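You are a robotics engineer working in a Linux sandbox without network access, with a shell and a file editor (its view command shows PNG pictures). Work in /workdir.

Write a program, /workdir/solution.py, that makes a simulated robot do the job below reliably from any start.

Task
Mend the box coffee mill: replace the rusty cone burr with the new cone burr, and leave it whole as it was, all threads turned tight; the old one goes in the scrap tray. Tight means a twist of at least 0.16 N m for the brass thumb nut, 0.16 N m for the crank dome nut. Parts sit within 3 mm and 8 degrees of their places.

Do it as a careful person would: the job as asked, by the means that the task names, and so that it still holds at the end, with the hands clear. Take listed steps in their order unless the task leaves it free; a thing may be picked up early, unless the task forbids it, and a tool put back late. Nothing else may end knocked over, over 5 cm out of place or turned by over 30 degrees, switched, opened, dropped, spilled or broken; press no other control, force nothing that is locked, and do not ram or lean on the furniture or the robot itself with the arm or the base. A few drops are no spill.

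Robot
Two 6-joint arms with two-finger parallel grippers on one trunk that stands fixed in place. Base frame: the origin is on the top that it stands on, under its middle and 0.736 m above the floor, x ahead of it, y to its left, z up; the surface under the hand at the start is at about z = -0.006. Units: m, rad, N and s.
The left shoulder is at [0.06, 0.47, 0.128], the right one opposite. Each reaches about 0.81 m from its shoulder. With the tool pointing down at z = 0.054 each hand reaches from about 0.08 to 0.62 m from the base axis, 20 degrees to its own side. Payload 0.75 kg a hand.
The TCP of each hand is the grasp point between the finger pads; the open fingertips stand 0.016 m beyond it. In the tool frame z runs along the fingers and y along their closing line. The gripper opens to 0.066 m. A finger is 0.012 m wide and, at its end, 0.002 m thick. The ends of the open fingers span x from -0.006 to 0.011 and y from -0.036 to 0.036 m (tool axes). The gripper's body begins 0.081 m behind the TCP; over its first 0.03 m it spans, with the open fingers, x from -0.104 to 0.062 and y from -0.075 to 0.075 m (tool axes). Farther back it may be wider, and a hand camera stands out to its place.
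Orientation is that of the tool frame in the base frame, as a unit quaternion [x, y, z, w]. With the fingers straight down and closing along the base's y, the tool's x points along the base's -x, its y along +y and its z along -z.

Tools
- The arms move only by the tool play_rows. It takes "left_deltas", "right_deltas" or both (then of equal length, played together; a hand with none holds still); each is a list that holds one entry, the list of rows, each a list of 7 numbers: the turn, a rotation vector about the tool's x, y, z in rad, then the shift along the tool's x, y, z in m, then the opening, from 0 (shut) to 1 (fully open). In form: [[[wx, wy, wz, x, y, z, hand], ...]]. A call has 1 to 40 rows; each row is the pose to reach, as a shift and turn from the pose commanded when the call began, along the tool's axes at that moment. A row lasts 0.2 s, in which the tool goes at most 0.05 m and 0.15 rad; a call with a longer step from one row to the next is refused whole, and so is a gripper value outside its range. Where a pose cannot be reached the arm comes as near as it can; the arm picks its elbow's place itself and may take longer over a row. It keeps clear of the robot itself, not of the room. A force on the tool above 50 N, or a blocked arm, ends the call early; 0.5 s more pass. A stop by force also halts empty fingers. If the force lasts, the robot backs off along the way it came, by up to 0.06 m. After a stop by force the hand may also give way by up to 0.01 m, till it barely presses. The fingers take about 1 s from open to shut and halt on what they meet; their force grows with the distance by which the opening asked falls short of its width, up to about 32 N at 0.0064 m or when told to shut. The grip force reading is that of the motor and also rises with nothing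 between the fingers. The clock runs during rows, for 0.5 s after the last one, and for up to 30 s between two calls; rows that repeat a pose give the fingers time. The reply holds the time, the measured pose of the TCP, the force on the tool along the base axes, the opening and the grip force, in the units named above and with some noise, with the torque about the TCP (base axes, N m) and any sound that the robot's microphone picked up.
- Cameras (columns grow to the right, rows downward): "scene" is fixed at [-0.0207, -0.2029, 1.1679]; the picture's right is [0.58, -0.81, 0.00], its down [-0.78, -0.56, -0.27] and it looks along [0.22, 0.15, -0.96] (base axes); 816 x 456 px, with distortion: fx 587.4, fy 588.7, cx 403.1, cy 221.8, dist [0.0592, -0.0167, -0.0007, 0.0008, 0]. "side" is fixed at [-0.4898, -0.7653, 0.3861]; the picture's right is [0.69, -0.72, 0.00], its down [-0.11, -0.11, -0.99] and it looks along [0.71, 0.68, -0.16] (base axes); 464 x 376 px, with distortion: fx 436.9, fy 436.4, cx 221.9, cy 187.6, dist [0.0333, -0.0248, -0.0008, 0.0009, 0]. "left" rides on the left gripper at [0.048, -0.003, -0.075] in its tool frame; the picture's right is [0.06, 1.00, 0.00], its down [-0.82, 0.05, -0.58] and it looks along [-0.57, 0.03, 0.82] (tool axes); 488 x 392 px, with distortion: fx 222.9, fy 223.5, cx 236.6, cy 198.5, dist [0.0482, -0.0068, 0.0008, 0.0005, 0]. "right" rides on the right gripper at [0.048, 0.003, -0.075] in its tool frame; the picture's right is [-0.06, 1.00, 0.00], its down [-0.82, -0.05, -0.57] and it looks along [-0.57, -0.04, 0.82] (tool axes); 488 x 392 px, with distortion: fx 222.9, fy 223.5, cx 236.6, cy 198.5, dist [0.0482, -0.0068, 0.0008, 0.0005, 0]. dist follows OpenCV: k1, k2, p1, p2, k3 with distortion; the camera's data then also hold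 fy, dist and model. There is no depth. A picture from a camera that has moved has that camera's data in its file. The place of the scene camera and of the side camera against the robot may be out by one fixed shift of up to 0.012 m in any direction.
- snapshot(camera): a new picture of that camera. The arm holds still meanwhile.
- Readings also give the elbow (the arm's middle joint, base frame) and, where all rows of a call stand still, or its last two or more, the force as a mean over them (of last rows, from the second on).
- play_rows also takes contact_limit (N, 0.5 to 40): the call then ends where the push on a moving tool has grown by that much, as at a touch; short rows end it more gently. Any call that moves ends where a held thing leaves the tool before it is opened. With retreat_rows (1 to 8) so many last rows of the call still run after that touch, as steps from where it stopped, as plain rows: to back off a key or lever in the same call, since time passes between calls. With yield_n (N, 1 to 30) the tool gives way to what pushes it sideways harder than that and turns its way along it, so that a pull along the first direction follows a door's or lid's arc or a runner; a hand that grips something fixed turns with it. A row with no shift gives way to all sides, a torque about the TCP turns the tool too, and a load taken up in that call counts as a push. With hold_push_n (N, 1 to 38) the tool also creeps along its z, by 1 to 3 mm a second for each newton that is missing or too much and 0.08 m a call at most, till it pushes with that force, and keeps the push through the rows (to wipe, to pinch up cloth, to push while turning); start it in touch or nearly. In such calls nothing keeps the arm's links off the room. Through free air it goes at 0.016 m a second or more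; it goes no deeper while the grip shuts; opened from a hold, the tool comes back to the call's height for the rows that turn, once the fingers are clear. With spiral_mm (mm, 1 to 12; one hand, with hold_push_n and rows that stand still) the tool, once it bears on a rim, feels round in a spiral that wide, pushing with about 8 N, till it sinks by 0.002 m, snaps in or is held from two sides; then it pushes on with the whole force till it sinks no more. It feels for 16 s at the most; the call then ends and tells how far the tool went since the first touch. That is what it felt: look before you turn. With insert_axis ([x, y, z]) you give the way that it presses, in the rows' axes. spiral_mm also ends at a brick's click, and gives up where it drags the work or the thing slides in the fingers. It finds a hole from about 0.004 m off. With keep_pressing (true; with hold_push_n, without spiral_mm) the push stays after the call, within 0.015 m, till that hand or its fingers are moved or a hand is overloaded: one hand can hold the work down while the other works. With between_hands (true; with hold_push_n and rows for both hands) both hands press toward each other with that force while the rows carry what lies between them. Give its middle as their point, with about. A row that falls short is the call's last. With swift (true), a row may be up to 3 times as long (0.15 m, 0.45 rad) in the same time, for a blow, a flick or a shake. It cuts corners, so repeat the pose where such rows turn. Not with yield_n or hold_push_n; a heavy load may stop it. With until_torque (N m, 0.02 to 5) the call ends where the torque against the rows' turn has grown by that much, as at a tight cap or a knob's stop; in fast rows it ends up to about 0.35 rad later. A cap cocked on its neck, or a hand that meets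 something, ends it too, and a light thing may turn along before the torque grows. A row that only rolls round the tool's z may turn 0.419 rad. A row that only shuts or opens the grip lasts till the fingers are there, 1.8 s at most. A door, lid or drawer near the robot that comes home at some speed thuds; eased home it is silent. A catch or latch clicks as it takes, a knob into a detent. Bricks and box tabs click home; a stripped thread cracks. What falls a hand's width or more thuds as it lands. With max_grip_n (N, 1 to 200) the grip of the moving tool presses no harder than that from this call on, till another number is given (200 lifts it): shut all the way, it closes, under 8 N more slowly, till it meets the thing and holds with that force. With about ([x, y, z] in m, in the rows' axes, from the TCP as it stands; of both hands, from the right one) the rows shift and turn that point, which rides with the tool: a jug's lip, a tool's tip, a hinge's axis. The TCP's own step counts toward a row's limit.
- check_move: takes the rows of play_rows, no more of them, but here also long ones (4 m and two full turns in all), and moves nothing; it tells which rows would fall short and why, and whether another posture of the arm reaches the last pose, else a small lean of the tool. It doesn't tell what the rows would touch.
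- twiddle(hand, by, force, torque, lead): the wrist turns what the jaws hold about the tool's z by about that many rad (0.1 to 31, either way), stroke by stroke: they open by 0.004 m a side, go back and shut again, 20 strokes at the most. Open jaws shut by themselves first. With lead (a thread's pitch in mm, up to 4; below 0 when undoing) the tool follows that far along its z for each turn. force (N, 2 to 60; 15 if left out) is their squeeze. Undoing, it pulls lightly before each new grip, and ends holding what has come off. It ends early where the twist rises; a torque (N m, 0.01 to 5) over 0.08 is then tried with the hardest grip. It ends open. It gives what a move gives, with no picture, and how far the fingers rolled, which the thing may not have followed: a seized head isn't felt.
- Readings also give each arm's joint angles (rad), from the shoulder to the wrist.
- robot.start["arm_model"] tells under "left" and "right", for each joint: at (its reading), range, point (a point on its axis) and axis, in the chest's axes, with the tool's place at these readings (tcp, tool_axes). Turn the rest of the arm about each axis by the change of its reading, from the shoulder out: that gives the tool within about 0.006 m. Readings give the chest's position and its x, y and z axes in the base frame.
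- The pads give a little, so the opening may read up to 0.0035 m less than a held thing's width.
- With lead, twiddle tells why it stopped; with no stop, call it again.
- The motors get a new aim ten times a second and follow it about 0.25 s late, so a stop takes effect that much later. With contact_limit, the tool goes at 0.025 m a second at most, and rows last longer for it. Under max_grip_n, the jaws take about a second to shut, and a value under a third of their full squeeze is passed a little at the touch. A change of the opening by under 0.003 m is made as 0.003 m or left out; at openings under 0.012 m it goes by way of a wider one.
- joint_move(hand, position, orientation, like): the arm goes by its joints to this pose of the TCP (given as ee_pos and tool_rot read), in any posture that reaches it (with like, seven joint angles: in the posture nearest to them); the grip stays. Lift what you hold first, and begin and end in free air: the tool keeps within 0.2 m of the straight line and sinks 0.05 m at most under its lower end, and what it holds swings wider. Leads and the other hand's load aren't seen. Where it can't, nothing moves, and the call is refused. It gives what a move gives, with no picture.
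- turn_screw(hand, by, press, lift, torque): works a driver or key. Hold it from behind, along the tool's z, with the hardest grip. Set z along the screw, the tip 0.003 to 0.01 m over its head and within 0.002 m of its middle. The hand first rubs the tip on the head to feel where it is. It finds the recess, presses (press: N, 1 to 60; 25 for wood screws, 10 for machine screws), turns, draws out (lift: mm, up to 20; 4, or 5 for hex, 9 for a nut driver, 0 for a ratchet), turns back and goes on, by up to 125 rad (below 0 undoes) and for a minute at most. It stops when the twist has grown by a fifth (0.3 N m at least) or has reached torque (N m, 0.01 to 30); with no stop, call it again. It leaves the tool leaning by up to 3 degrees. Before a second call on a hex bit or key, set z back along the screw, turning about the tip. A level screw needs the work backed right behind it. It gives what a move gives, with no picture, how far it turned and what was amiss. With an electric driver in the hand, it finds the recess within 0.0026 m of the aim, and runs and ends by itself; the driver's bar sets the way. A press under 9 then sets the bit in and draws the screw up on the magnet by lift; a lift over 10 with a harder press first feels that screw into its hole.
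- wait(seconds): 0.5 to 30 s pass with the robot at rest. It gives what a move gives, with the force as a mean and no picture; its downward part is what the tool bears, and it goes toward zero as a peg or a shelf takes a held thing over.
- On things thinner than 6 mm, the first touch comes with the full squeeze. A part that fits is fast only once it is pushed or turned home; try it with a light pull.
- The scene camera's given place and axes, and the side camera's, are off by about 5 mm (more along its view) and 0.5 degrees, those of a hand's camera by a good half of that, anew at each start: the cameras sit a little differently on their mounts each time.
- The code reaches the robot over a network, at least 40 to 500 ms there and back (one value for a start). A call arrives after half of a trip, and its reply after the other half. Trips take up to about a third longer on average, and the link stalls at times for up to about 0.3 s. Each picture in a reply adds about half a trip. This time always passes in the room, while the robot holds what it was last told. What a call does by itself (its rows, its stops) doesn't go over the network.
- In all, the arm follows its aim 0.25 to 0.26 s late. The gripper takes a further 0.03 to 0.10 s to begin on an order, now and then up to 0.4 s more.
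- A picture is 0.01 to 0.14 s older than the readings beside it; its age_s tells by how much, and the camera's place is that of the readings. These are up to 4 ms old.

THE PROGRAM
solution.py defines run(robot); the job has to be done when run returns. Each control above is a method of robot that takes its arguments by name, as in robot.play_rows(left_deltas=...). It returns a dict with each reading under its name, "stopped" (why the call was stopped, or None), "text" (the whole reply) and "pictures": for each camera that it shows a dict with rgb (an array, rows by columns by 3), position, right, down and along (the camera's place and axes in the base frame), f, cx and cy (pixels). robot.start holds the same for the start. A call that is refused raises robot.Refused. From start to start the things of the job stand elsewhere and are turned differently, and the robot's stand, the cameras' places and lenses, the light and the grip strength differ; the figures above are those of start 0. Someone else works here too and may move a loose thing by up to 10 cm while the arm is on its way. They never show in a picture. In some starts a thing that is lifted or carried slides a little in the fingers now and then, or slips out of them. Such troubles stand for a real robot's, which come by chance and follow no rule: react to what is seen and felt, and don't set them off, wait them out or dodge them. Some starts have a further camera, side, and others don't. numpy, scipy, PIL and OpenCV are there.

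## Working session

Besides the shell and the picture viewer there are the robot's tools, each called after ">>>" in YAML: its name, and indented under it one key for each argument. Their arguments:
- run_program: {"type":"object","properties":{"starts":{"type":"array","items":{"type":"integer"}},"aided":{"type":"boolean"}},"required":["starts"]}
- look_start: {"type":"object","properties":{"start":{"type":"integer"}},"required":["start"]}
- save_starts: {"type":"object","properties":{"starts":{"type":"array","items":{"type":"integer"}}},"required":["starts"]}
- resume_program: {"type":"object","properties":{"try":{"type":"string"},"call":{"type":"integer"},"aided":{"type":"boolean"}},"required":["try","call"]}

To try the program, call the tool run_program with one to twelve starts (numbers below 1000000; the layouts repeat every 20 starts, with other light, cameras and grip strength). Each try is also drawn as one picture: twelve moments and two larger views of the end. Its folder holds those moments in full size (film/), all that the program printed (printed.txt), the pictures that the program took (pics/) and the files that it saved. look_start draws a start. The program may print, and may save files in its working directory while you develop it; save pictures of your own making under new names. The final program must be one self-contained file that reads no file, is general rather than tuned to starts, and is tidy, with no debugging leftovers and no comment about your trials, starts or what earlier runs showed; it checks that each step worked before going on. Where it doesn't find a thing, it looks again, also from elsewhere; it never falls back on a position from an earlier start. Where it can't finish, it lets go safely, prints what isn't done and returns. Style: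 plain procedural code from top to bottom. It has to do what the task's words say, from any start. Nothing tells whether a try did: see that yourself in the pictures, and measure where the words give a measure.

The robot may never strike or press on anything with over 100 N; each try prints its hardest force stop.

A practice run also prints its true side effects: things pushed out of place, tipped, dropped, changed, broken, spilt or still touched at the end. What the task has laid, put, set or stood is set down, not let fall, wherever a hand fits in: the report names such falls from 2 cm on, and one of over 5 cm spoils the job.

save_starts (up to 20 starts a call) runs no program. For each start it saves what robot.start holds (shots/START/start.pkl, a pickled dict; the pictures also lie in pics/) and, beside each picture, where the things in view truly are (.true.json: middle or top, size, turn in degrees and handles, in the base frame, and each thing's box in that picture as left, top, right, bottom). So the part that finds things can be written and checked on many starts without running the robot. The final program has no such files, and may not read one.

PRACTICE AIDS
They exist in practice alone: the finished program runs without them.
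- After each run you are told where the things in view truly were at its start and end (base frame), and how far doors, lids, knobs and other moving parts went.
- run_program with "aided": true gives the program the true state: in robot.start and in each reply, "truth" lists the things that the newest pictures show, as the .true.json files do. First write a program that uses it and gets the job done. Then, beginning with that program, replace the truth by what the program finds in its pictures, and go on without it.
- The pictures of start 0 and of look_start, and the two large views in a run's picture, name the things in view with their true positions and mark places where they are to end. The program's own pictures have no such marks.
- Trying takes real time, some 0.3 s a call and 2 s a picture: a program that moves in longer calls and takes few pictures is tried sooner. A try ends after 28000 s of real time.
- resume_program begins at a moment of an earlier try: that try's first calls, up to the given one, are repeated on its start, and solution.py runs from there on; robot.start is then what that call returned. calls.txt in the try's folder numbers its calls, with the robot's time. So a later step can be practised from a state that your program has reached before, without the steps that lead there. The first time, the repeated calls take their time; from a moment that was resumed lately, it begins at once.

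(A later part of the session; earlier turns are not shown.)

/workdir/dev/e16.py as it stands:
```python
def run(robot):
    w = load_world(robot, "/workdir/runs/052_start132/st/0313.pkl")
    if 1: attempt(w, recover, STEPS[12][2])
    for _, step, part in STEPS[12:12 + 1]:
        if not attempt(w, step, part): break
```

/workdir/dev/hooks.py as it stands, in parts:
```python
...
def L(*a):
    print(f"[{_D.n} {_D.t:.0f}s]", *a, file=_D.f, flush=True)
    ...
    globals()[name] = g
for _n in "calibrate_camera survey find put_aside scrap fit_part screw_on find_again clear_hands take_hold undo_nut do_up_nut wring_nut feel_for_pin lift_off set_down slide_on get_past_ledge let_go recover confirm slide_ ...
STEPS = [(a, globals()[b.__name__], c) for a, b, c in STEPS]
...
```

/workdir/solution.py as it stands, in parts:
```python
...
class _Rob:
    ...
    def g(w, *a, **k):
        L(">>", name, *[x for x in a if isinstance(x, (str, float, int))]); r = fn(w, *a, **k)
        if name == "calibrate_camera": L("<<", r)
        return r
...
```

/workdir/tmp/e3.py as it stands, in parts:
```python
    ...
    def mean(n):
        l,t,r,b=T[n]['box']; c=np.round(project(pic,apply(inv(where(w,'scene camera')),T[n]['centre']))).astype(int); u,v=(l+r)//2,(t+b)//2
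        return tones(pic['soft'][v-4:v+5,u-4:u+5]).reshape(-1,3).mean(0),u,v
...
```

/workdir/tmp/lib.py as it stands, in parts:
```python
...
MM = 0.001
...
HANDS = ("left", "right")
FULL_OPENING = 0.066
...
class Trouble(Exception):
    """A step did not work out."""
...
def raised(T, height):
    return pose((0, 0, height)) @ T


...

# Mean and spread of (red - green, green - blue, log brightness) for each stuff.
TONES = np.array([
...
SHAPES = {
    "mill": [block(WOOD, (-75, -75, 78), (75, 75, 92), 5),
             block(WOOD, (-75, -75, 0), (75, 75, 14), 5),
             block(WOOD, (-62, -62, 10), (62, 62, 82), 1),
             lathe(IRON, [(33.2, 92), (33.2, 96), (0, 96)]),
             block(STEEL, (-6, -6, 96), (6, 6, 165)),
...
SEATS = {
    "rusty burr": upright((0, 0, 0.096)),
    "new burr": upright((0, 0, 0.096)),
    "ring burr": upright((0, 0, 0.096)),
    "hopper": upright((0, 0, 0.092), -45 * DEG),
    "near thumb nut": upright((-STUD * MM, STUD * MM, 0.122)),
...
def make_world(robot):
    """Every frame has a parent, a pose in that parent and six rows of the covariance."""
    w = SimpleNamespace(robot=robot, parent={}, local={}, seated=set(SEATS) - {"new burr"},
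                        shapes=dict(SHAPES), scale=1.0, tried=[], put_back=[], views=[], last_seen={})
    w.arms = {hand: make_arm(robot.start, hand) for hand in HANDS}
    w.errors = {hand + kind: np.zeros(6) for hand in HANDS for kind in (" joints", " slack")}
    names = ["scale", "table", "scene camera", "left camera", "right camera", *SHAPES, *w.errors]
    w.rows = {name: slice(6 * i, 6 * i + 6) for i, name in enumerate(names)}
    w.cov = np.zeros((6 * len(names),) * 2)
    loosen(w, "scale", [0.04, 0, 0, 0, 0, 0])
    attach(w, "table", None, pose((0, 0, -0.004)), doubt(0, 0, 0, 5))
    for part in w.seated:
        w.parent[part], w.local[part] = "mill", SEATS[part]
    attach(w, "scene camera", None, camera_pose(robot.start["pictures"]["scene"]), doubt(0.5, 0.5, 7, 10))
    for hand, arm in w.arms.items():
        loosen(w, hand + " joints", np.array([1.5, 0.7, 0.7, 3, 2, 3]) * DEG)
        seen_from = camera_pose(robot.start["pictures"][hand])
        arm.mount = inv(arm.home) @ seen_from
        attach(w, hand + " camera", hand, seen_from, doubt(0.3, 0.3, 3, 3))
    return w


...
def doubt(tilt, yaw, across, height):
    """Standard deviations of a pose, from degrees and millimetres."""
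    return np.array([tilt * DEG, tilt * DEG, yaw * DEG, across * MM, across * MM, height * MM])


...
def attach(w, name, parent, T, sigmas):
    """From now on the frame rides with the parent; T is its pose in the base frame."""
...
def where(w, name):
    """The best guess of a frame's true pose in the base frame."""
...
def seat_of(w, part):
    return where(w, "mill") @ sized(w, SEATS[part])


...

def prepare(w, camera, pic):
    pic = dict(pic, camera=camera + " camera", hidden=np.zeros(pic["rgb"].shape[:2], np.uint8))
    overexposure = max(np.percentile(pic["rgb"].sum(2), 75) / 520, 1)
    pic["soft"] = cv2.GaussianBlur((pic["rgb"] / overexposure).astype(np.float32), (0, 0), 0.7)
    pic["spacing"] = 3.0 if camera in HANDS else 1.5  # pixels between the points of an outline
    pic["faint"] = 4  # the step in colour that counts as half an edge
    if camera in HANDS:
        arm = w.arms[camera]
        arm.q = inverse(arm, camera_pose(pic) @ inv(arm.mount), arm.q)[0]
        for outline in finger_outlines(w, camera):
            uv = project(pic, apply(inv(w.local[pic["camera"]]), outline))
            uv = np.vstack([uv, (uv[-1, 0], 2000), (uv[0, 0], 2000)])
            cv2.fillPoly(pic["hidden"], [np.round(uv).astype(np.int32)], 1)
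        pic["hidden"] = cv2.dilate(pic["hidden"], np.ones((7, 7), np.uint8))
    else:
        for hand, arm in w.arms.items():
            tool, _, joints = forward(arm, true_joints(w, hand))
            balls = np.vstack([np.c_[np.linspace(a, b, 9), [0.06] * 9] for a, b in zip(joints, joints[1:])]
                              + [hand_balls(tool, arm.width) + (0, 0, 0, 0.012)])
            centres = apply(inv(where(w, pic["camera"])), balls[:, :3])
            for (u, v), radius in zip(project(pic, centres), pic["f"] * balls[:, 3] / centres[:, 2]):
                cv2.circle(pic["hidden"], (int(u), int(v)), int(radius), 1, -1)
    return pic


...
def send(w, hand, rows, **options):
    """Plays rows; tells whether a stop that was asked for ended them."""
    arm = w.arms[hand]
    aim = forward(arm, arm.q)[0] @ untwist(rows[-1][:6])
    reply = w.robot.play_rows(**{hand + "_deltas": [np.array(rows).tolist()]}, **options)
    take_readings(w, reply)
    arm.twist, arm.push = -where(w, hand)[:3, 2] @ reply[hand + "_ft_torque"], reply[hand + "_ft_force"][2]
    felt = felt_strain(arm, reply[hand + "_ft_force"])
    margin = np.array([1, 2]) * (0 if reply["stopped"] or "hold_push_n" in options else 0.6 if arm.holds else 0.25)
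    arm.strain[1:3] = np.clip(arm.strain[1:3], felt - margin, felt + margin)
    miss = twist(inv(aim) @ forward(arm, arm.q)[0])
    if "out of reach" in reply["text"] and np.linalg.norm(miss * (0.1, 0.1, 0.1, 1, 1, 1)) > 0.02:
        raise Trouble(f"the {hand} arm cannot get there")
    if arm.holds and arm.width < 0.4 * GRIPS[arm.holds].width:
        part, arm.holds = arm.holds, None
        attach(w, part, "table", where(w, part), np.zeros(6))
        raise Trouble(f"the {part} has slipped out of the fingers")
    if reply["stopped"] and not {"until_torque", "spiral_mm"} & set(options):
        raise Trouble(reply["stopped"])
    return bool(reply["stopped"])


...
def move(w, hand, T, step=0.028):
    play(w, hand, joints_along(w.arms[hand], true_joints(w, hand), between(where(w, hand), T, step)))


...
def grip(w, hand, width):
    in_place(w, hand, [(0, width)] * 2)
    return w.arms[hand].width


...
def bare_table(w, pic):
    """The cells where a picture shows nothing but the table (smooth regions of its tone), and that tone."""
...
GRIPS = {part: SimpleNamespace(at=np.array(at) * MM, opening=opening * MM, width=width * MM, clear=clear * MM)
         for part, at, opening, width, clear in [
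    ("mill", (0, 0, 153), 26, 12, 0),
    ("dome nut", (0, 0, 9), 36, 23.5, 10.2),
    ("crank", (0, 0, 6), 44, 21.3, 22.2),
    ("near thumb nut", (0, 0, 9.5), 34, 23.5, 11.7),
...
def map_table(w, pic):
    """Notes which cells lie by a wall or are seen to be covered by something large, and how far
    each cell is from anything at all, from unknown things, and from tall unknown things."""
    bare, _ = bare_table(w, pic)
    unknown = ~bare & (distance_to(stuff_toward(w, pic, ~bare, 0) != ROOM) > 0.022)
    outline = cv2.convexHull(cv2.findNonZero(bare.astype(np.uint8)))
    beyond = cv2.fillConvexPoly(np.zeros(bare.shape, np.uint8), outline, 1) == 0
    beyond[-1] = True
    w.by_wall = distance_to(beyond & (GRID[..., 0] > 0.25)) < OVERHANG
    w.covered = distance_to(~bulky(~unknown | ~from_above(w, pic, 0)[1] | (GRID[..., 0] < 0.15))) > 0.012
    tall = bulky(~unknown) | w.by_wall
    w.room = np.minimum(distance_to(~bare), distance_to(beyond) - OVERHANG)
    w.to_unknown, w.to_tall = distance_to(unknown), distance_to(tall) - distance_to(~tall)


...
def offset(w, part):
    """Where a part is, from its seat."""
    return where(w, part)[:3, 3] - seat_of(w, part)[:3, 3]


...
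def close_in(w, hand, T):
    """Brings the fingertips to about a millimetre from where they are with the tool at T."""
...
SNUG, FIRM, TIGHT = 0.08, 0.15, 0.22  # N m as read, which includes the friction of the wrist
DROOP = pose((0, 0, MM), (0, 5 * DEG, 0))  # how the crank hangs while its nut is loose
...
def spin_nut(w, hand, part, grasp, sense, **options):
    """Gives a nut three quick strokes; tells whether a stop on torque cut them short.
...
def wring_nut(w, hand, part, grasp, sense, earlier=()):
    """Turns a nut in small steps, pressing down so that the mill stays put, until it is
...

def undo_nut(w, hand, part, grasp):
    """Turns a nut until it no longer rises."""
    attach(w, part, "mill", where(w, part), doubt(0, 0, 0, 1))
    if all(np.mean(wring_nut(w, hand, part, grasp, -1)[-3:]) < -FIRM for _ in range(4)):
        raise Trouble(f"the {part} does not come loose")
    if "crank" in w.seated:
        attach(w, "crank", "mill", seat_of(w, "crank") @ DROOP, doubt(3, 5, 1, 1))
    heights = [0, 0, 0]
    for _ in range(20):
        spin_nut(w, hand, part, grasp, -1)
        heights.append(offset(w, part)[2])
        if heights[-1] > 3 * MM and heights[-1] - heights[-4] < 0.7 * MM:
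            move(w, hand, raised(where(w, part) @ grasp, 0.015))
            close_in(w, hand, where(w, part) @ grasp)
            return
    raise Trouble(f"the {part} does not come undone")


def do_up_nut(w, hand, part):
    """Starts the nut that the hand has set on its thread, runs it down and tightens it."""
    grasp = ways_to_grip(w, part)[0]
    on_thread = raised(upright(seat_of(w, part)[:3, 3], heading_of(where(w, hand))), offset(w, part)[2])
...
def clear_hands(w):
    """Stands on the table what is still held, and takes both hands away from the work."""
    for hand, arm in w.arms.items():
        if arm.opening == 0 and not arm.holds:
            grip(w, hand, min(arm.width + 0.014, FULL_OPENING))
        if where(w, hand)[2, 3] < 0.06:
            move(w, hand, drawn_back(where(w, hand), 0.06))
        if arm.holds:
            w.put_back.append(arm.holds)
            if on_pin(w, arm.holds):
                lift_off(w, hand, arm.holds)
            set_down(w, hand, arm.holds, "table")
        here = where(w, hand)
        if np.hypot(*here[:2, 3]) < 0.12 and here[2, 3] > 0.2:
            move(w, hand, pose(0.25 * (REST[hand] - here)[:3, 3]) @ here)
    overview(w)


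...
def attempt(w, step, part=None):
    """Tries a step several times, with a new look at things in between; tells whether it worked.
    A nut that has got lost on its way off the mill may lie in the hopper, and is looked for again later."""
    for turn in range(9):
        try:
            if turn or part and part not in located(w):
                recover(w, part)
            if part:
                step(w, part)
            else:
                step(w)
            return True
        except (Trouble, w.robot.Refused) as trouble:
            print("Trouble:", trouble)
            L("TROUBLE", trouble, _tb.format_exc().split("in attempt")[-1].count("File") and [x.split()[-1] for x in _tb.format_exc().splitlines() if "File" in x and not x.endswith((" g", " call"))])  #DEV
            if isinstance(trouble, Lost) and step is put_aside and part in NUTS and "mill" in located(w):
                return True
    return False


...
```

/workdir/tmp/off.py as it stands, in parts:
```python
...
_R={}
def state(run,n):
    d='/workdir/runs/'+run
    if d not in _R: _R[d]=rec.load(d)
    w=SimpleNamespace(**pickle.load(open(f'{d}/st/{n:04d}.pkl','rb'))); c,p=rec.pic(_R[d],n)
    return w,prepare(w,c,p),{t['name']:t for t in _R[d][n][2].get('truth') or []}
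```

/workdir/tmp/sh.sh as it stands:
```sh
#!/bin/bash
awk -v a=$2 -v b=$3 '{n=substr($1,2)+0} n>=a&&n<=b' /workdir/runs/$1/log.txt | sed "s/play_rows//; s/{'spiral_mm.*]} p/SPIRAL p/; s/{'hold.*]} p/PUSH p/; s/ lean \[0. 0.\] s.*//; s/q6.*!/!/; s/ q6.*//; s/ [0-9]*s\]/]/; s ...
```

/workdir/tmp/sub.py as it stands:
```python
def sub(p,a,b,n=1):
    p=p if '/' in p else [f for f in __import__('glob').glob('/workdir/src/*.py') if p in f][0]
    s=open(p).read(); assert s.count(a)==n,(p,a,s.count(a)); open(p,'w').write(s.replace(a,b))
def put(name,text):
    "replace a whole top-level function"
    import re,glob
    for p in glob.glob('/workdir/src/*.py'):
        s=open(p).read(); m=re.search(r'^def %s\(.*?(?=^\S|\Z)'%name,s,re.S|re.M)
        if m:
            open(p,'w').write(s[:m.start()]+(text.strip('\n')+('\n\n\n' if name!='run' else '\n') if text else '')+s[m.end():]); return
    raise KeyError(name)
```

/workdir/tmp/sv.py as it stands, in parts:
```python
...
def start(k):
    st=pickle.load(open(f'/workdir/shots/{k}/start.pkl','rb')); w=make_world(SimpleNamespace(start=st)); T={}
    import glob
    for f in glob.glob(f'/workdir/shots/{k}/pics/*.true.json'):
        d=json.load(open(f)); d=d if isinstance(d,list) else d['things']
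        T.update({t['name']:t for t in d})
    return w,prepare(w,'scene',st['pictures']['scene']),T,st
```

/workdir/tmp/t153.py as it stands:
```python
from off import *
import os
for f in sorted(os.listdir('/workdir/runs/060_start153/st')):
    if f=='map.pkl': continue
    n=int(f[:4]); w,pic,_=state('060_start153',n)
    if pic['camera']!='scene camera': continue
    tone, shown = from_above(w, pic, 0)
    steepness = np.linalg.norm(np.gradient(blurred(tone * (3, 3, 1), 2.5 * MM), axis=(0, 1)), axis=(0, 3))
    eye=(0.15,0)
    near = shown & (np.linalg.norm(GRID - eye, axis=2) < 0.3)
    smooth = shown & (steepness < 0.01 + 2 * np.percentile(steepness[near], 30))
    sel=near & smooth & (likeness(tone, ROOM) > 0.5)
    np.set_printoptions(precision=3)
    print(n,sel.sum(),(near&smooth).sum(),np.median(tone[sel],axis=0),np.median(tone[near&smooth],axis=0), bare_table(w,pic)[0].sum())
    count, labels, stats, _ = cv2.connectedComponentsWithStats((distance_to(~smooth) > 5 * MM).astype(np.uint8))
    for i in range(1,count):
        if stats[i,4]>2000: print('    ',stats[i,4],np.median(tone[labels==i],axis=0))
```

View /workdir/tmp/v.jpg

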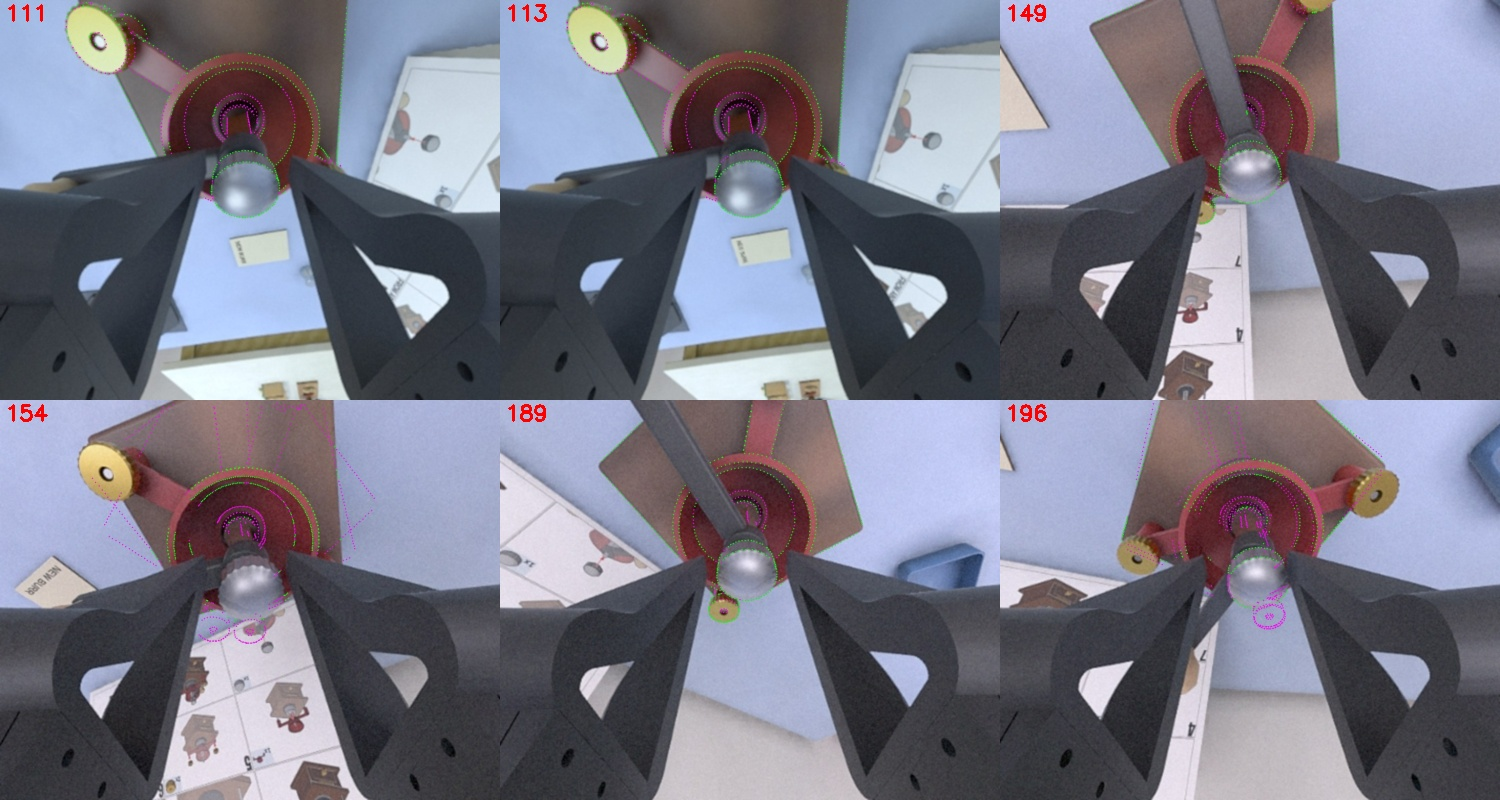

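```bash
cd /workdir/tmp; ./sh.sh 060_start159 216 410 | grep -v "\] \. " | cut -c1-170 | head -90
```

```text
[216] see r mill OK 0.54 chi 1.2 [349.4 -3.9 -2.5] yaw -14.0
[216] see r dome nut NO 0.20 chi 1.8 rel -0.0d [0. 0. 0.] tilt 0.0 
[218] see r mill OK 0.54 chi 1.0 [349.2 -3.8 -2.4] yaw -14.1
[218] see r dome nut NO 0.19 chi 1.3 rel -0.0d [0. 0. 0.] tilt 0.0 
[220] see r mill OK 0.53 chi 0.7 [349.1 -3.6 -2.4] yaw -14.2
[220] see r dome nut NO 0.19 chi 1.0 rel -0.0d [0. 0. 6.] tilt 0.0 
[220] >> find dome nut
[220] >> confirm dome nut
[222] see r dome nut NO 0.00 chi 0.0 [255. -61.5 10.4] yaw 150.8 lean [27.9 50. ] 
[222] see r dome nut NO 0.00 chi 0.0 [411.2 -90.9 16. ] yaw -75.5 lean [-30.4 -7.2] FLIP 
[224] sighting dome nut 0.22 [117.2 123.2 15.9] yaw -180.0 lean [-0.1 31.2] FLIP
[224] >> confirm dome nut
[226] see l dome nut NO 0.32 chi 0.7 [67.1 50.4 10.4] yaw 63.1 lean [ 51.1 -25.9] 
[226] see l dome nut OK 0.40 chi 0.7 [111.6 86.4 10.6] yaw -107.1 lean [-54.8 16.9] 
[228] lies [101.6 79.5 10.2] yaw 148.3 lean [30.1 48.7] 1.04 view -160 30 []
[230] lies [96.8 83.4 10.5] yaw 152.1 lean [26.8 50.6] 1.15 view -140 30 []
[232] lies [98.5 80.3 10.4] yaw 149.9 lean [28.7 49.6] 1.20 view -160 30 []
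[236] lies [96.1 90.6 10.6] yaw 74.5 lean [ 55.2 -15.3] 1.76 view 120 30 []
[236] see r dome nut NO 0.25 chi 1.2 [96.1 90.6 10.4] yaw 74.5 lean [ 55.2 -15.3] 
[236] sighting dome nut 0.21 [119.6 91.7 10.6] yaw -147.2 lean [-31.1 48.1]
[236] >> confirm dome nut
[239] see l dome nut NO 0.27 chi 0.3 [113.2 95.4 16. ] yaw -134.1 lean [-23.2 20.9] FLIP 
[239] see l dome nut OK 0.42 chi 0.3 [66.3 37.6 10.8] yaw -98.9 lean [-56.6 8.9] 
[242] lies [51.4 29.6 10.3] yaw 148.4 lean [30.1 48.8] 1.09 view 140 30 []
[244] lies [51.8 28.7 10.2] yaw 147.3 lean [31. 48.2] 1.13 view 140 30 []
[246] lies [50.6 33.2 10.4] yaw 151.8 lean [27.1 50.5] 1.18 view 160 30 []
[251] lies [49.9 30.8 10.4] yaw 151.6 lean [27.2 50.4] 1.32 view -160 30 []
[255] lies [51.3 32.2 10.4] yaw 148.0 lean [30.3 48.6] 1.30 view 140 30 []
[255] see r dome nut NO 0.26 chi 0.8 [51.3 32.2 10.5] yaw 148.0 lean [30.3 48.6] 
[255] sighting dome nut 0.18 [296. -98.4 10.4] yaw -178.7 lean [-1.3 57.3]
[255] >> confirm dome nut
[257] see r dome nut NO 0.26 chi 2.3 [307. -77.1 10.5] yaw -48.3 lean [-42.8 -38.1] 
[257] see r dome nut NO 0.26 chi 2.3 [305.7 -77.8 10.5] yaw -48.0 lean [-42.6 -38.3] 
[257] sighting dome nut 0.16 [337. -95.8 15.9] yaw 90.3 lean [31.2 0.5] FLIP
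[257] >> confirm dome nut
[259] see r dome nut NO 0.33 chi 0.2 [ 345.3 -100.3 16.1] yaw -135.4 lean [-21.5 22.6] FLIP 
[259] see r dome nut NO 0.37 chi 0.5 [319.7 -82.8 10.5] yaw 12.1 lean [ 12. -56.] 
[262] sighting dome nut 0.27 [ 60.4 109.1 15.5] yaw 59.8 lean [ 26.8 -15.9] FLIP
[262] >> confirm dome nut
[264] see l dome nut NO 0.33 chi 0.4 [-44.9 136.1 10.5] yaw 34.9 lean [ 32.8 -47. ] 
[264] see l dome nut NO 0.39 chi 0.4 [-35.5 99.1 16.1] yaw 149.3 lean [16.6 26.4] FLIP 
[264] sighting dome nut 0.17 [ 141.7 -575.6 -2.1] yaw 0.0 lean [0. 0.]
[264] >> confirm dome nut
[268] see r dome nut NO 0.35 chi 0.3 [ 147.2 -566.1 10.5] yaw 109.7 lean [53.9 19.3] 
[268] see r dome nut OK 0.40 chi 0.8 [ 110.8 -559.9 10.8] yaw 25.2 lean [ 24.4 -51.8] 
[269] TROUBLE the right arm cannot get there ['attempt', 'recover', 'find_again', 'find', 'confirm', 'see_how_it_lies', 'look_at', 'travel',
[269] >> recover dome nut
[269] >> clear_hands
[271] >> find_again mill
[273] see r mill OK 0.51 chi 1.0 [349.8 -3.4 -2.3] yaw -14.1
[273] >> find_again dome nut
[273] >> find dome nut
[273] >> confirm dome nut
[276] see r dome nut NO 0.39 chi 0.5 [ 151.8 -565.3 -2.3] yaw 0.0 lean [0. 0.] 
[276] see r dome nut OK 0.47 chi 0.7 [ 112. -582. 10.3] yaw 179.0 lean [ 1. 57.3] 
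[277] TROUBLE the right arm cannot get there ['attempt', 'recover', 'find_again', 'find', 'confirm', 'see_how_it_lies', 'look_at', 'travel',
[277] >> recover dome nut
[277] >> clear_hands
[279] >> find_again mill
[281] see l mill OK 0.47 chi 1.9 [348.8 -4. -2.2] yaw -13.9
[281] >> find_again dome nut
[281] >> find dome nut
[281] >> confirm dome nut
[284] see r dome nut NO 0.35 chi 1.4 [ 102.8 -566. 10.5] yaw 43.6 lean [ 39.5 -41.5] 
[284] see r dome nut NO 0.35 chi 0.8 [ 132. -590.3 10.5] yaw 153.0 lean [26. 51.] 
[286] sighting dome nut 0.18 [ 80.6 139.2 10.1] yaw 118.5 lean [50.3 27.4]
[286] >> confirm dome nut
[289] see l dome nut NO 0.34 chi 0.3 [ 13. 178.8 16.1] yaw -29.3 lean [-14.5 -27.6] FLIP 
[289] see l dome nut NO 0.30 chi 1.0 [ 48.4 109.5 10.5] yaw 46.6 lean [ 41.6 -39.4] 
[289] sighting dome nut 0.17 [303. -87.3 10. ] yaw -105.6 lean [-55.2 15.5]
[289] >> confirm dome nut
[293] see r dome nut NO 0.34 chi 1.9 [287.7 -88. 10.5] yaw 156.0 lean [23.3 52.3] 
[293] see r dome nut NO 0.22 chi 1.0 [330.8 -95.7 -2.2] yaw 0.0 lean [0. 0.] 
[293] sighting dome nut 0.16 [337.6 -94.9 -2.6] yaw 0.0 lean [0. 0.]
[293] >> confirm dome nut
[295] see r dome nut NO 0.33 chi 2.3 [344.7 -96.9 16.1] yaw -150.3 lean [-15.1 27.3] FLIP 
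[295] see r dome nut NO 0.32 chi 1.5 [293.2 -88.1 10.5] yaw 152.2 lean [26.8 50.7] 
[295] sighting dome nut 0.15 [203.5 224.6 10. ] yaw -59.3 lean [-49.3 -29.2]
[295] >> confirm dome nut
[298] see l dome nut NO 0.17 chi 0.2 [192.6 225.7 16.1] yaw 30.0 lean [ 15.6 -27. ] FLIP 
[298] see l dome nut NO 0.25 chi 0.4 [183.9 262.2 10.5] yaw -104.1 lean [-55.6 13.9] 
[301] sighting dome nut 0.20 [ 72.4 155. 11.1] yaw -57.6 lean [-48.4 -30.7]
[301] >> confirm dome nut
[305] see l dome nut NO 0.31 chi 0.6 [-44. 142.8 16.1] yaw 118.8 lean [28. 13.7] FLIP 
[305] see l dome nut NO 0.33 chi 0.3 [ 58.9 149.2 -2.2] yaw 0.0 lean [0. 0.] 
[305] sighting dome nut 0.19 [ 515.4 -206.9 15.9] yaw -75.3 lean [-30.3 -7.5] FLIP
[305] >> confirm dome nut
[309] see r dome nut NO 0.27 chi 0.7 [ 519.4 -199.6 10.5] yaw -52.5 lean [-45.5 -34.9] 
[309] see r dome nut OK 0.59 chi 0.9 [ 532.3 -278.7 10.7] yaw -75.3 lean [-55.4 -14.6] 
[311] lies [ 527.8 -280.8 -1.6] yaw 0.0 lean [0. 0.] 1.03 view -0 30 []
```

```bash
cd /workdir/tmp; export OMP_NUM_THREADS=1; cat > ed.py <<'E'
from sub import *
sub('40_','''def prepare(w, camera, pic):
    pic = dict(pic, camera=camera + " camera", hidden=np.zeros(pic["rgb"].shape[:2], np.uint8))
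    overexposure = max(np.percentile(pic["rgb"].sum(2), 75) / 520, 1)
    pic["soft"] = cv2.GaussianBlur((pic["rgb"] / overexposure).astype(np.float32), (0, 0), 0.7)
''','''def white_balance(start, camera):
    """Gains that tone down a strong colour cast, judged by the table in the camera's first picture."""
    middle = cv2.resize(start["pictures"][camera]["rgb"], (80, 80))[:, 20:60]
    table = middle[10:40] if camera in HANDS else middle[20:60]
    tint = np.log((np.median(table, axis=(0, 1)) + 1) / TABLE_COLOUR)
    tint -= tint.mean()
    return np.exp(np.clip(tint, -0.12, 0.12) - tint)


def prepare(w, camera, pic):
    pic = dict(pic, camera=camera + " camera", hidden=np.zeros(pic["rgb"].shape[:2], np.uint8))
    overexposure = max(np.percentile(pic["rgb"].sum(2), 75) / 520, 1)
    pic["soft"] = cv2.GaussianBlur((pic["rgb"] * w.gains[camera] / overexposure).astype(np.float32), (0, 0), 0.7)
''')
sub('40_','''    w = SimpleNamespace(robot=robot, parent={}, local={}, seated=set(SEATS) - {"new burr"},
                        shapes=dict(SHAPES), scale=1.0, tried=[], put_back=[], views=[], last_seen={})
''','''    w = SimpleNamespace(robot=robot, parent={}, local={}, seated=set(SEATS) - {"new burr"}, shapes=dict(SHAPES),
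                        scale=1.0, tried=[], put_back=[], views=[], last_seen={}, half_undone=None)
    w.gains = {camera: white_balance(robot.start, camera) for camera in ("scene", *HANDS)}
''')
sub('20_','''# Mean and spread of (red''','''TABLE_COLOUR = (135, 158, 179)

# Mean and spread of (red''')
sub('70_','''    bare, _ = bare_table(w, pic)
''','''    bare, _ = bare_table(w, pic)
    if not bare.any():
        raise Trouble("the table does not show")
''')
put('undo_nut','''
def undo_nut(w, hand, part, grasp):
    """Turns a nut until it no longer rises. If that was cut short with the nut well up, it may be free already."""
    attach(w, part, "mill", where(w, part), doubt(0, 0, 0, 1))
    if w.half_undone == part and offset(w, part)[2] > 4 * MM:
        return
    w.half_undone = part
    if all(np.mean(wring_nut(w, hand, part, grasp, -1)[-3:]) < -FIRM for _ in range(4)):
        raise Trouble(f"the {part} does not come loose")
    if "crank" in w.seated:
        attach(w, "crank", "mill", seat_of(w, "crank") @ DROOP, doubt(3, 5, 1, 1))
    heights = [0, 0, 0]
    for _ in range(20):
        spin_nut(w, hand, part, grasp, -1)
        heights.append(offset(w, part)[2])
        if heights[-1] > 3 * MM and heights[-1] - heights[-4] < 0.7 * MM:
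            move(w, hand, raised(where(w, part) @ grasp, 0.015))
            close_in(w, hand, where(w, part) @ grasp)
            return
    raise Trouble(f"the {part} does not come undone")
''')
sub('90_','''        undo_nut(w, hand, part, grasp)
''','''        undo_nut(w, hand, part, grasp)
        w.half_undone = None
''')
sub('90_','''        if arm.opening == 0 and not arm.holds:
            grip(w, hand, min(arm.width + 0.014, FULL_OPENING))
''','''        if arm.opening == 0 and not arm.holds:
            grip(w, hand, min(arm.width + 0.014, FULL_OPENING))
''')
E
python3 ed.py; cat ../dev/hooks.py; cat ../build.sh; cat mk.sh; ./sh.sh 060_start151 1 2000 | grep -B12 -A12 "TROUBLE stopped" | cut -c1-200
```

```text
# ======================= DEV HOOKS
import os as _os, pickle as _pk, time as _tm, traceback as _tb
np.set_printoptions(suppress=True, linewidth=200, precision=1)
_D = SimpleNamespace(f=None, n=0, t=0, truth={}, w=None, pic=None, rec=None)
def L(*a):
    print(f"[{_D.n} {_D.t:.0f}s]", *a, file=_D.f, flush=True)
_NM = {"mill": "box coffee mill", "rusty burr": "rusty cone burr", "new burr": "new cone burr", "ring burr": "ring burr", "hopper": "bean hopper", "near thumb nut": "brass thumb nut", "far thumb nut": "brass thumb nut", "crank": "mill crank", "dome nut": "crank dome nut", "tray": "scrap tray"}
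_CE = {"mill": (0, 0, 94.2), "rusty burr": (0, 0, 15.5), "new burr": (0, 0, 15.5), "ring burr": (0, 0, 11), "hopper": (0, 0, 33.2), "near thumb nut": (0, 0, 7), "far thumb nut": (0, 0, 7), "crank": (45.5, 0, 19.5), "dome nut": (0, 0, 9.25), "tray": (0, 0, 13.5)}
def fmt(T):
    return f"{T[:3,3]*1000} yaw {yaw_of(T)/DEG:.1f} lean {T[:2,2]/DEG}" + (" FLIP" if T[2,2] < 0 else "")
def tru(w, name):
    c = _D.truth.get(_NM.get(name))
    if not c or name not in w.parent: return ""
    p = apply(where(w, name), np.array(_CE[name]) * MM * w.scale)
    t = min(c, key=lambda t: np.linalg.norm(t["centre"] - p))
    return f"| est-true {(p - t['centre'])*1000} tyaw {t['yaw']} ttilt {t['tilt']}"
class _Rob:
    def __init__(s, r):
        s.r = r; s.start = r.start; s.Refused = r.Refused; s.note(r.start)
    def note(s, rep):
        new = {}
        for t in rep.get("truth") or []: new.setdefault(t["name"], []).append(t)
        if new: _D.truth = new
        _D.t = rep.get("time_s", _D.t)
    def __getattr__(s, k):
        def call(**a):
            try: rep = getattr(s.r, k)(**a)
            except s.r.Refused as e:
                L("REFUSED", k, e); raise
            _D.n += 1; s.note(rep)
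            _pk.dump((k, a, {x: (y if x != "pictures" else {c: {**p, "rgb": cv2.imencode(".png", p["rgb"], [cv2.IMWRITE_PNG_COMPRESSION, 1])[1]} for c, p in y.items()}) for x, y in rep.items()}), _D.rec); _D.rec.flush()
            if k != "snapshot":
                h = a.get("hand") or ("right" if "right_deltas" in a else "left")
                ex = {x: y for x, y in rep.items() if y and not x.startswith(("left_", "right_", "chest", "stops so far", "time_s", "text", "truth", "pictures")) and "joints allow" not in x}
                rows = a.get(h + "_deltas", [[]])[0]
                L("  .", k, h[0], len(rows), np.array(rows[-1][:6]) * [57.3, 57.3, 57.3, 1e3, 1e3, 1e3] if rows else "", {x: y for x, y in a.items() if "deltas" not in x and x != "hand"} or "", "p", np.array(rep.get(h + "_ee_pos", [0])) * 1000, "F", rep.get(h + "_ft_force"), "Tz", rep.get(h + "_ft_torque", [0])[-1], "w", rep.get(h + "_gripper_width"), "q6", rep.get(h + "_joint angles", [0])[-1], "!" + str(ex)[:150] if ex else "")
            return rep
        return call
def _flush():
    pic = _D.pic
    if pic is None: return
    im = cv2.resize((255 * (pic["rgb"][..., ::-1] / 255.) ** .7).astype(np.uint8), None, fx=2, fy=2, interpolation=cv2.INTER_CUBIC)
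    for P, hit in pic.get("marks", [])[-4:]:
        for p, h in zip(project(pic, P), hit):
            cv2.circle(im, (int(p[0] * 2 + 1), int(p[1] * 2 + 1)), 1, (0, 255, 0) if h > .25 else (255, 0, 255), -1)
    cv2.imwrite(f"ov/{pic['n']:04d}_{pic['camera'][0]}.jpg", im, [cv2.IMWRITE_JPEG_QUALITY, 88]); _D.pic = None
_snapshot = snapshot
def snapshot(w, camera):
    _flush(); _D.w = w; pic = _snapshot(w, camera); pic["n"] = _D.n; _D.pic = pic
    _pk.dump({k: v for k, v in vars(w).items() if k not in ("robot", "room", "to_unknown", "to_tall", "by_wall", "covered")}, open(f"st/{_D.n:04d}.pkl", "wb"))
    return pic
def _tracked(w, pic, name, fits, jumped, ok):
    f = fits[int(jumped)]; st = f.update[2]
    rel = f"rel {twist(inv(seat_of(w, name)) @ upright((0, 0, 0), 0) @ where(w, name))[2]/DEG:.1f}d {offset(w, name) * 1000} tilt {tilt_of(where(w, name))/DEG:.1f}" if name in SEATS and "mill" in w.parent and np.hypot(*offset(w, name)[:2]) < 0.03 else fmt(where(w, name))
    L("see" if w is _D.w else "guess", pic["camera"][0], name, "OK" if ok else "NO", f"JUMP({fits[0].share:.2f})" * int(jumped), f"{f.share:.2f} chi {np.sqrt(st@np.linalg.solve(f.update[1], st)):.1f}", st * [57.3, 57.3, 57.3, 1e3, 1e3, 1e3] if jumped else "", rel, f"s {w.scale:.3f}" if name == "mill" else "", tru(w, name))
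def _wrap(name):
    fn = globals().get(name)
    if fn is None: return
    def g(w, *a, **k):
        L(">>", name, *[x for x in a if isinstance(x, (str, float, int))]); r = fn(w, *a, **k)
        if name == "calibrate_camera": L("<<", r)
        return r
    globals()[name] = g
for _n in "calibrate_camera survey find put_aside scrap fit_part screw_on find_again clear_hands take_hold undo_nut do_up_nut wring_nut feel_for_pin lift_off set_down slide_on get_past_ledge let_go recover confirm slide_back".split(): _wrap(_n)
STEPS = [(a, globals()[b.__name__], c) for a, b, c in STEPS]
def load_world(robot, path):
    w = SimpleNamespace(**_pk.load(open(path, "rb"))); w.robot = robot; w.views = getattr(w, "views", []); w.put_back = getattr(w, "put_back", []); w.last_seen = getattr(w, "last_seen", {})
    m = _os.path.dirname(path) + "/map.pkl"
    if _os.path.exists(m): w.room, w.to_unknown, w.to_tall, w.by_wall = (*_pk.load(open(m, "rb")), GRID[..., 0] > 0.6)[:4]; _pk.dump((w.room, w.to_unknown, w.to_tall, w.by_wall), open("st/map.pkl", "wb"))
    w.mill_place = getattr(w, "mill_place", where(w, "mill"))
    _D.w = w; take_readings(w, robot.start); return w
_map_table = map_table
def map_table(w, pic):
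    _map_table(w, pic); _pk.dump((w.room, w.to_unknown, w.to_tall, w.by_wall), open("st/map.pkl", "wb"))
_run = run
def run(robot):
    _os.makedirs("ov", exist_ok=True); _os.makedirs("st", exist_ok=True); cv2.setNumThreads(1)
    _D.f = open("log.txt", "w"); _D.rec = open("rec.pkl", "wb"); _pk.dump(robot.start, _D.rec); t = _tm.time(); c = _tm.process_time()
    try: _run(_Rob(robot))
    except Exception:
        L(_tb.format_exc()); print("CRASH", _tb.format_exc().splitlines()[-1])
    _flush(); L("real", _tm.time() - t, "cpu", _tm.process_time() - c)
def T_(name):
    return [(t["centre"], t["foot_top_z"], t["yaw"], t["tilt"]) for t in _D.truth.get(_NM[name], [])]
#!/bin/bash
# build.sh final | dev [experiment file]
cd /workdir
if [ "$1" = final ]; then cat src/*.py | grep -v '#DEV' > solution.py
else cat src/*.py $2 dev/hooks.py > solution.py; fi
python3 -m py_compile solution.py && wc -l solution.py
#!/bin/bash
# mk.sh run call first last [recover]
cat > /workdir/dev/e16.py <<X
def run(robot):
    w = load_world(robot, "/workdir/runs/$1/st/$(printf %04d $2).pkl")
    if ${5:-0}: attempt(w, recover, STEPS[$3][2])
    for _, step, part in STEPS[$3:$4 + 1]:
        if not attempt(w, step, part): break
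X
cd /workdir; ./build.sh dev dev/e16.py
[381] see l mill OK 0.53 chi 0.5 [205.6 -3.7 -4.2] yaw 6.7
[381] >> take_hold left rusty burr
[382] . l 2 [0. 0. 0. 0. 0. 0.] p [207.2 -6.2 132.5] F [2.1, -2.1, 0.0] Tz 0.04 w 0.0221
[383] see l rusty burr OK 0.38 chi 0.7 rel -0.1d [0.5 0.3 0.1] tilt 0.3 
[383] >> lift_off left rusty burr
[384] . l 2 [ 0.2 -1.4 -1.6 -1.5 -1.1 -16. ] p [206.4 -5.9 139.1] F [3.4, -9.5, -3.1] Tz 0.0 w 0.0221
[385] guess l mill OK 0.58 chi 0.1 [205.7 -3.5 -3.9] yaw 6.7 lean [-0.1 0.1] s 1.044 
[385] see l mill OK 0.58 chi 0.8 [205.6 -3.3 -4.2] yaw 6.7
[386] . l 3 [ -0.1 -0.3 0.1 -0.4 0.5 -12.4] p [206.8 -6.3 151.1] F [0.6, -0.7, -6.1] Tz 0.03 w 0.0221
[387] guess l mill OK 0.58 chi 0.2 [205.6 -3.8 -4.2] yaw 6.7 lean [-0.1 0.3] s 1.044 
[387] see l mill OK 0.58 chi 0.9 [205.4 -3.1 -4.2] yaw 6.7
[388] . l 4 [ -0.1 -0.4 -1.2 0.2 0.1 -19.1] p [206.7 -5.9 172.1] F [1.9, -7.2, 6.7] Tz 0.01 w 0.0122 !{'stopped': 'stopped in row 4 (left ha
[388] TROUBLE stopped in row 4 (left hand): the held thing left the tool; the commanded pose is now the measured one ['attempt', 'scrap', 'p
[388] >> recover rusty burr
[388] >> clear_hands
[388] >> lift_off left rusty burr
[389] . l 2 [ 0. -0.7 -0.3 -4.1 -0.3 -15.2] p [206.8 -6.5 178.7] F [-4.9, 16.9, -15.3] Tz -0.01 w 0.0122
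[390] guess l mill OK 0.53 chi 2.1 [205.3 -3.1 2.8] yaw 8.3
[391] . l 2 [ 0.1 2. -0.3 4.7 -0.3 20.2] p [206. -5.3 171.9] F [1.3, -8.9, 11.6] Tz -0.06 w 0.0124
[391] >> let_go left rusty burr mill
[392] . l 2 [0. 0. 0. 0. 0. 0.] p [206.2 -5.8 171.7] F [2.0, -8.9, 4.5] Tz -0.01 w 0.0403
[393] . l 4 [ -0.1 -0.9 0.2 -2.8 0.1 -46.6] p [206.4 -6.3 216.2] F [-4.1, 14.1, -5.9] Tz 0.0 w 0.0403
[394] see l mill OK 0.58 chi 2.9 [205.3 -2.1 -4.3] yaw 8.6
[394] see l rusty burr OK 0.50 chi 1.1 rel 0.2d [-0. -0.7 0.4] tilt 1.2 
[394] TROUBLE the rusty burr sticks on the mill ['attempt', 'recover', 'clear_hands', 'lift_off']
```

```bash
cd /workdir/tmp; export OMP_NUM_THREADS=1; grep -c "white_balance" ../src/40_state.py; grep -c half_undone ../src/*.py | grep -v ":0"; cat > ed.py <<'E'
from sub import *
sub('50_','''    if arm.holds and arm.width < 0.4 * GRIPS[arm.holds].width:
''','''    if arm.holds and (arm.width < 0.4 * GRIPS[arm.holds].width or "left the tool" in str(reply["stopped"])):
''')
sub('90_','''        except (Trouble, w.robot.Refused) as trouble:
            print("Trouble:", trouble)
            L(''','''        except (Trouble, w.robot.Refused, np.linalg.LinAlgError, cv2.error) as trouble:
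            print("Trouble:", trouble)
            L(''')
sub('/workdir/dev/hooks.py','''    w.mill_place = getattr(w, "mill_place", where(w, "mill"))
''','''    w.mill_place = getattr(w, "mill_place", where(w, "mill")); w.half_undone = getattr(w, "half_undone", "dome nut"); w.gains = getattr(w, "gains", dict(scene=1, left=1, right=1))
''')
sub('/workdir/tmp/off.py','''c,p=rec.pic(_R[d],n)
''','''c,p=rec.pic(_R[d],n); w.gains={k:white_balance(_R[d][0] if isinstance(_R[d][0],dict) else _R[d][0][2],k) for k in ('scene',*HANDS)}
''')
E
python3 ed.py; cat ../src/*.py > lib.py; python3 t153.py | grep -v "^  "; cd ..; ./build.sh dev
```

```text
2
../src/40_state.py:1
../src/80_work.py:2
../src/90_run.py:1
3 47301 47926 [ 0.007 -0.026  6.172] [ 0.007 -0.025  6.17 ] 130643
6 47327 47939 [ 0.007 -0.026  6.172] [ 0.007 -0.025  6.17 ] 130594
26 47385 48018 [ 0.007 -0.026  6.171] [ 0.007 -0.025  6.17 ] 131068
33 47436 48042 [ 0.007 -0.026  6.171] [ 0.007 -0.025  6.17 ] 131002
42 47345 47944 [ 0.007 -0.026  6.172] [ 0.007 -0.025  6.17 ] 130808
43 47339 47930 [ 0.007 -0.026  6.171] [ 0.007 -0.026  6.17 ] 130844
120 47350 47919 [ 0.007 -0.026  6.172] [ 0.007 -0.025  6.171] 130247
2108 solution.py
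```

```bash
cd /workdir; ./build.sh final; awk 'length>120{print FILENAME": "FNR}' solution.py; python3 - <<'E'
import ast,re,builtins
s=open('/workdir/solution.py').read(); t=ast.parse(s)
top=set()
for n in t.body:
    if isinstance(n,(ast.FunctionDef,ast.ClassDef)): top.add(n.name)
    elif isinstance(n,ast.Assign): top|={x.id for g in n.targets for x in ast.walk(g) if isinstance(x,ast.Name)}
    elif isinstance(n,(ast.Import,ast.ImportFrom)): top|={a.asname or a.name for a in n.names}
loads={x.id for x in ast.walk(t) if isinstance(x,ast.Name) and isinstance(x.ctx,ast.Load)}
print('unused top',top-loads)
for f in t.body:
    if isinstance(f,ast.FunctionDef):
        st={x.id for x in ast.walk(f) if isinstance(x,ast.Name) and isinstance(x.ctx,ast.Store)}|{a.arg for a in ast.walk(f) if isinstance(a,ast.arg)}|{g.name for g in ast.walk(f) if isinstance(g,ast.FunctionDef)}
        ld={x.id for x in ast.walk(f) if isinstance(x,ast.Name) and isinstance(x.ctx,ast.Load)}
        u=st-ld-{'_',f.name}; m=ld-st-top-set(dir(builtins))
        if u or m: print(f.name,'unused',u,'undefined',m)
E
sed -n 30,112p solution.py; sed -n 160,225p solution.py
```

```text
2015 solution.py
unused top set()
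attempt unused set() undefined {'trouble'}
give_up unused set() undefined {'trouble'}


# ---------------------------------------------------------------- poses

def pose(place=(0, 0, 0), turn=(0, 0, 0)):
    T = np.eye(4)
    T[:3, :3] = cv2.Rodrigues(np.array(turn, float))[0]
    T[:3, 3] = place
    return T


def upright(place, yaw=0.0):
    return pose(place, (0, 0, yaw))


def raised(T, height):
    return pose((0, 0, height)) @ T


def inv(T):
    out = np.eye(4)
    out[:3, :3] = T[:3, :3].T
    out[:3, 3] = -T[:3, :3].T @ T[:3, 3]
    return out


def twist(T):
    """A pose as six numbers: rotation vector, then shift."""
    return np.r_[Rotation.from_matrix(T[:3, :3]).as_rotvec(), T[:3, 3]]


def untwist(six):
    return pose(six[3:], six[:3])


def apply(T, points):
    return np.asarray(points) @ T[:3, :3].T + T[:3, 3]


def adjoint(T):
    """Carries a small twist from the frame T into the frame that T is given in."""
    R = T[:3, :3]
    return np.block([[R, np.zeros((3, 3))], [np.cross(T[:3, 3], R.T).T, R]])


def from_axes(axes, place):
    return pose(place, Rotation.from_matrix(np.array(axes).T).as_rotvec())


def wrap(angle):
    return (angle + np.pi) % (2 * np.pi) - np.pi


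def yaw_of(T):
    return np.arctan2(T[1, 0], T[0, 0])


def tilt_of(T):
    return np.arccos(np.clip(T[2, 2], -1, 1))


def tipped(T, tilt):
    """The pose with another tilt toward the same side."""
    side = np.arctan2(T[1, 2], T[0, 2])
    return pose(T[:3, 3], (tilt - tilt_of(T)) * np.array([-np.sin(side), np.cos(side), 0])) @ pose(-T[:3, 3]) @ T


def pointing_down(place, heading, ahead=0.0, aside=0.0):
    """A tool pose whose camera faces the heading; the fingers lean ahead and to the left."""
    lean = pose(turn=(0, -ahead, 0)) @ pose(turn=(aside, 0, 0))
    return upright(place, heading) @ lean @ np.diag([-1.0, 1, -1, 1])


def lean_of(tool):
    return np.pi - tilt_of(tool)


def heading_of(tool):
    return np.arctan2(-tool[0, 1], tool[1, 1])


# ---------------------------------------------------------------- shapes
# In millimetres, for a mill 150 mm wide; the true size is measured. A part's
             block(WOOD, (-62, -62, 10), (62, 62, 82), 1),
             lathe(IRON, [(33.2, 92), (33.2, 96), (0, 96)]),
             block(STEEL, (-6, -6, 96), (6, 6, 165)),
             block(STEEL, (-4, -4, 165), (4, 4, 176)),
             lathe(STEEL, [(2.9, 176), (2.9, 188.2), (0, 188.2)]),
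             lathe(STEEL, [(2.9, 92), (2.9, 133.7), (0, 133.7)], (STUD, -STUD)),
             lathe(STEEL, [(2.9, 92), (2.9, 133.7), (0, 133.7)], (-STUD, STUD))],
    "rusty burr": [lathe(RUST, CONE)],
    "new burr": [lathe(MIRROR, CONE)],
    "ring burr": [lathe(STEEL, [(17, 0), (26, 0), (25.6, 22), (11.8, 22), (17, 0.1)])],
    "hopper": [lathe(RED, [(16, 26), (24.2, 26), (24.2, 31.7), (20.8, 31.7), (33.8, 47.5), (39, 65.7),
                           (35.8, 65.7), (31, 47.5), (16.4, 31)]),
               block(RED, (22, -8, 26), (75, 8, 29.5)),
               block(RED, (-75, -8, 26), (-22, 8, 29.5)),
               lathe(RED, [(0, 0.4), (9.4, 0.4), (9.4, 30), (0, 30)], (75, 0)),
               lathe(RED, [(0, 0.4), (9.4, 0.4), (9.4, 30), (0, 30)], (-75, 0))],
    "near thumb nut": THUMB_NUT,
    "far thumb nut": THUMB_NUT,
    "crank": [lathe(IRON, [(0, 0), (11, 0), (11, 12), (0, 12)]),
              block(IRON, (8, -6, 0), (97, 6, 7.5)),
              lathe(BEECH, [(5.5, 7.5), (12.4, 27.7), (10, 35), (5, 39), (0, 39)], (90, 0))],
    "dome nut": [lathe(MIRROR, [(0, 0), (3.2, 0), (8.3, 0), (8.3, 3.5), (12.65, 3.5), (12.65, 12), (0, 18.5)])],
    "tray": tray_shape(54, 42),
}

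# Where each part belongs, in the mill's frame (the drawer faces its -x).
SEATS = {
    "rusty burr": upright((0, 0, 0.096)),
    "new burr": upright((0, 0, 0.096)),
    "ring burr": upright((0, 0, 0.096)),
    "hopper": upright((0, 0, 0.092), -45 * DEG),
    "near thumb nut": upright((-STUD * MM, STUD * MM, 0.122)),
    "far thumb nut": upright((STUD * MM, -STUD * MM, 0.122)),
    "crank": upright((0, 0, 0.166), np.pi),
    "dome nut": upright((0, 0, 0.178)),
}

NUTS = ("dome nut", "near thumb nut", "far thumb nut")
ROUND = (*NUTS, "rusty burr", "new burr", "ring burr")  # their turn does not show, so none is looked for

# How a part may lie after a fall: its tilt about x in degrees, and the height of its frame.
TUMBLED = {
    "rusty burr": [(102, 16)],
    "new burr": [(102, 16)],
    "ring burr": [(90, 26), (180, 22)],
    "hopper": [(60, 8)],
    "near thumb nut": [(90, 12.3), (180, 14)],
    "far thumb nut": [(90, 12.3), (180, 14)],
    "crank": [(76, 10.7), (-76, 10.7)],
    "dome nut": [(90, 12.3), (147, 17.7), (180, 18.5)],
}

# A finger's outline as its camera sees it (tool axes; y from the pad), from
# the outer knuckle over the tip to the root of the pad.
FINGER = np.array([(24, 70, -42), (23, 27, -40), (19, 25, -37), (8.42, 1.38, 16), (8.2, 0.1, 16),
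                   (-1.3, -0.1, 16), (-21.63, 5.59, -40), (-32.5, 8.6, -70)]) * MM

# Balls that cover the fingers, the rail, the cameras and the wrist: centre in
# tool axes, radius, and the side whose finger carries the ball.
HAND_BALLS = np.array([(3, 2, 10, 5, 1), (3, -2, 10, 5, -1), (1, 7, -14, 10, 1), (1, -7, -14, 10, -1),
                       (0, 15, -42, 20, 1), (0, -15, -42, 20, -1), (0, 48, -100, 34, 0), (0, -48, -100, 34, 0),
                       (-76, 0, -108, 34, 0), (45, 0, -90, 22, 0), (0, 0, -150, 42, 0)]) * (MM, MM, MM, MM, 1)


# ---------------------------------------------------------------- fitting outlines to a picture
```

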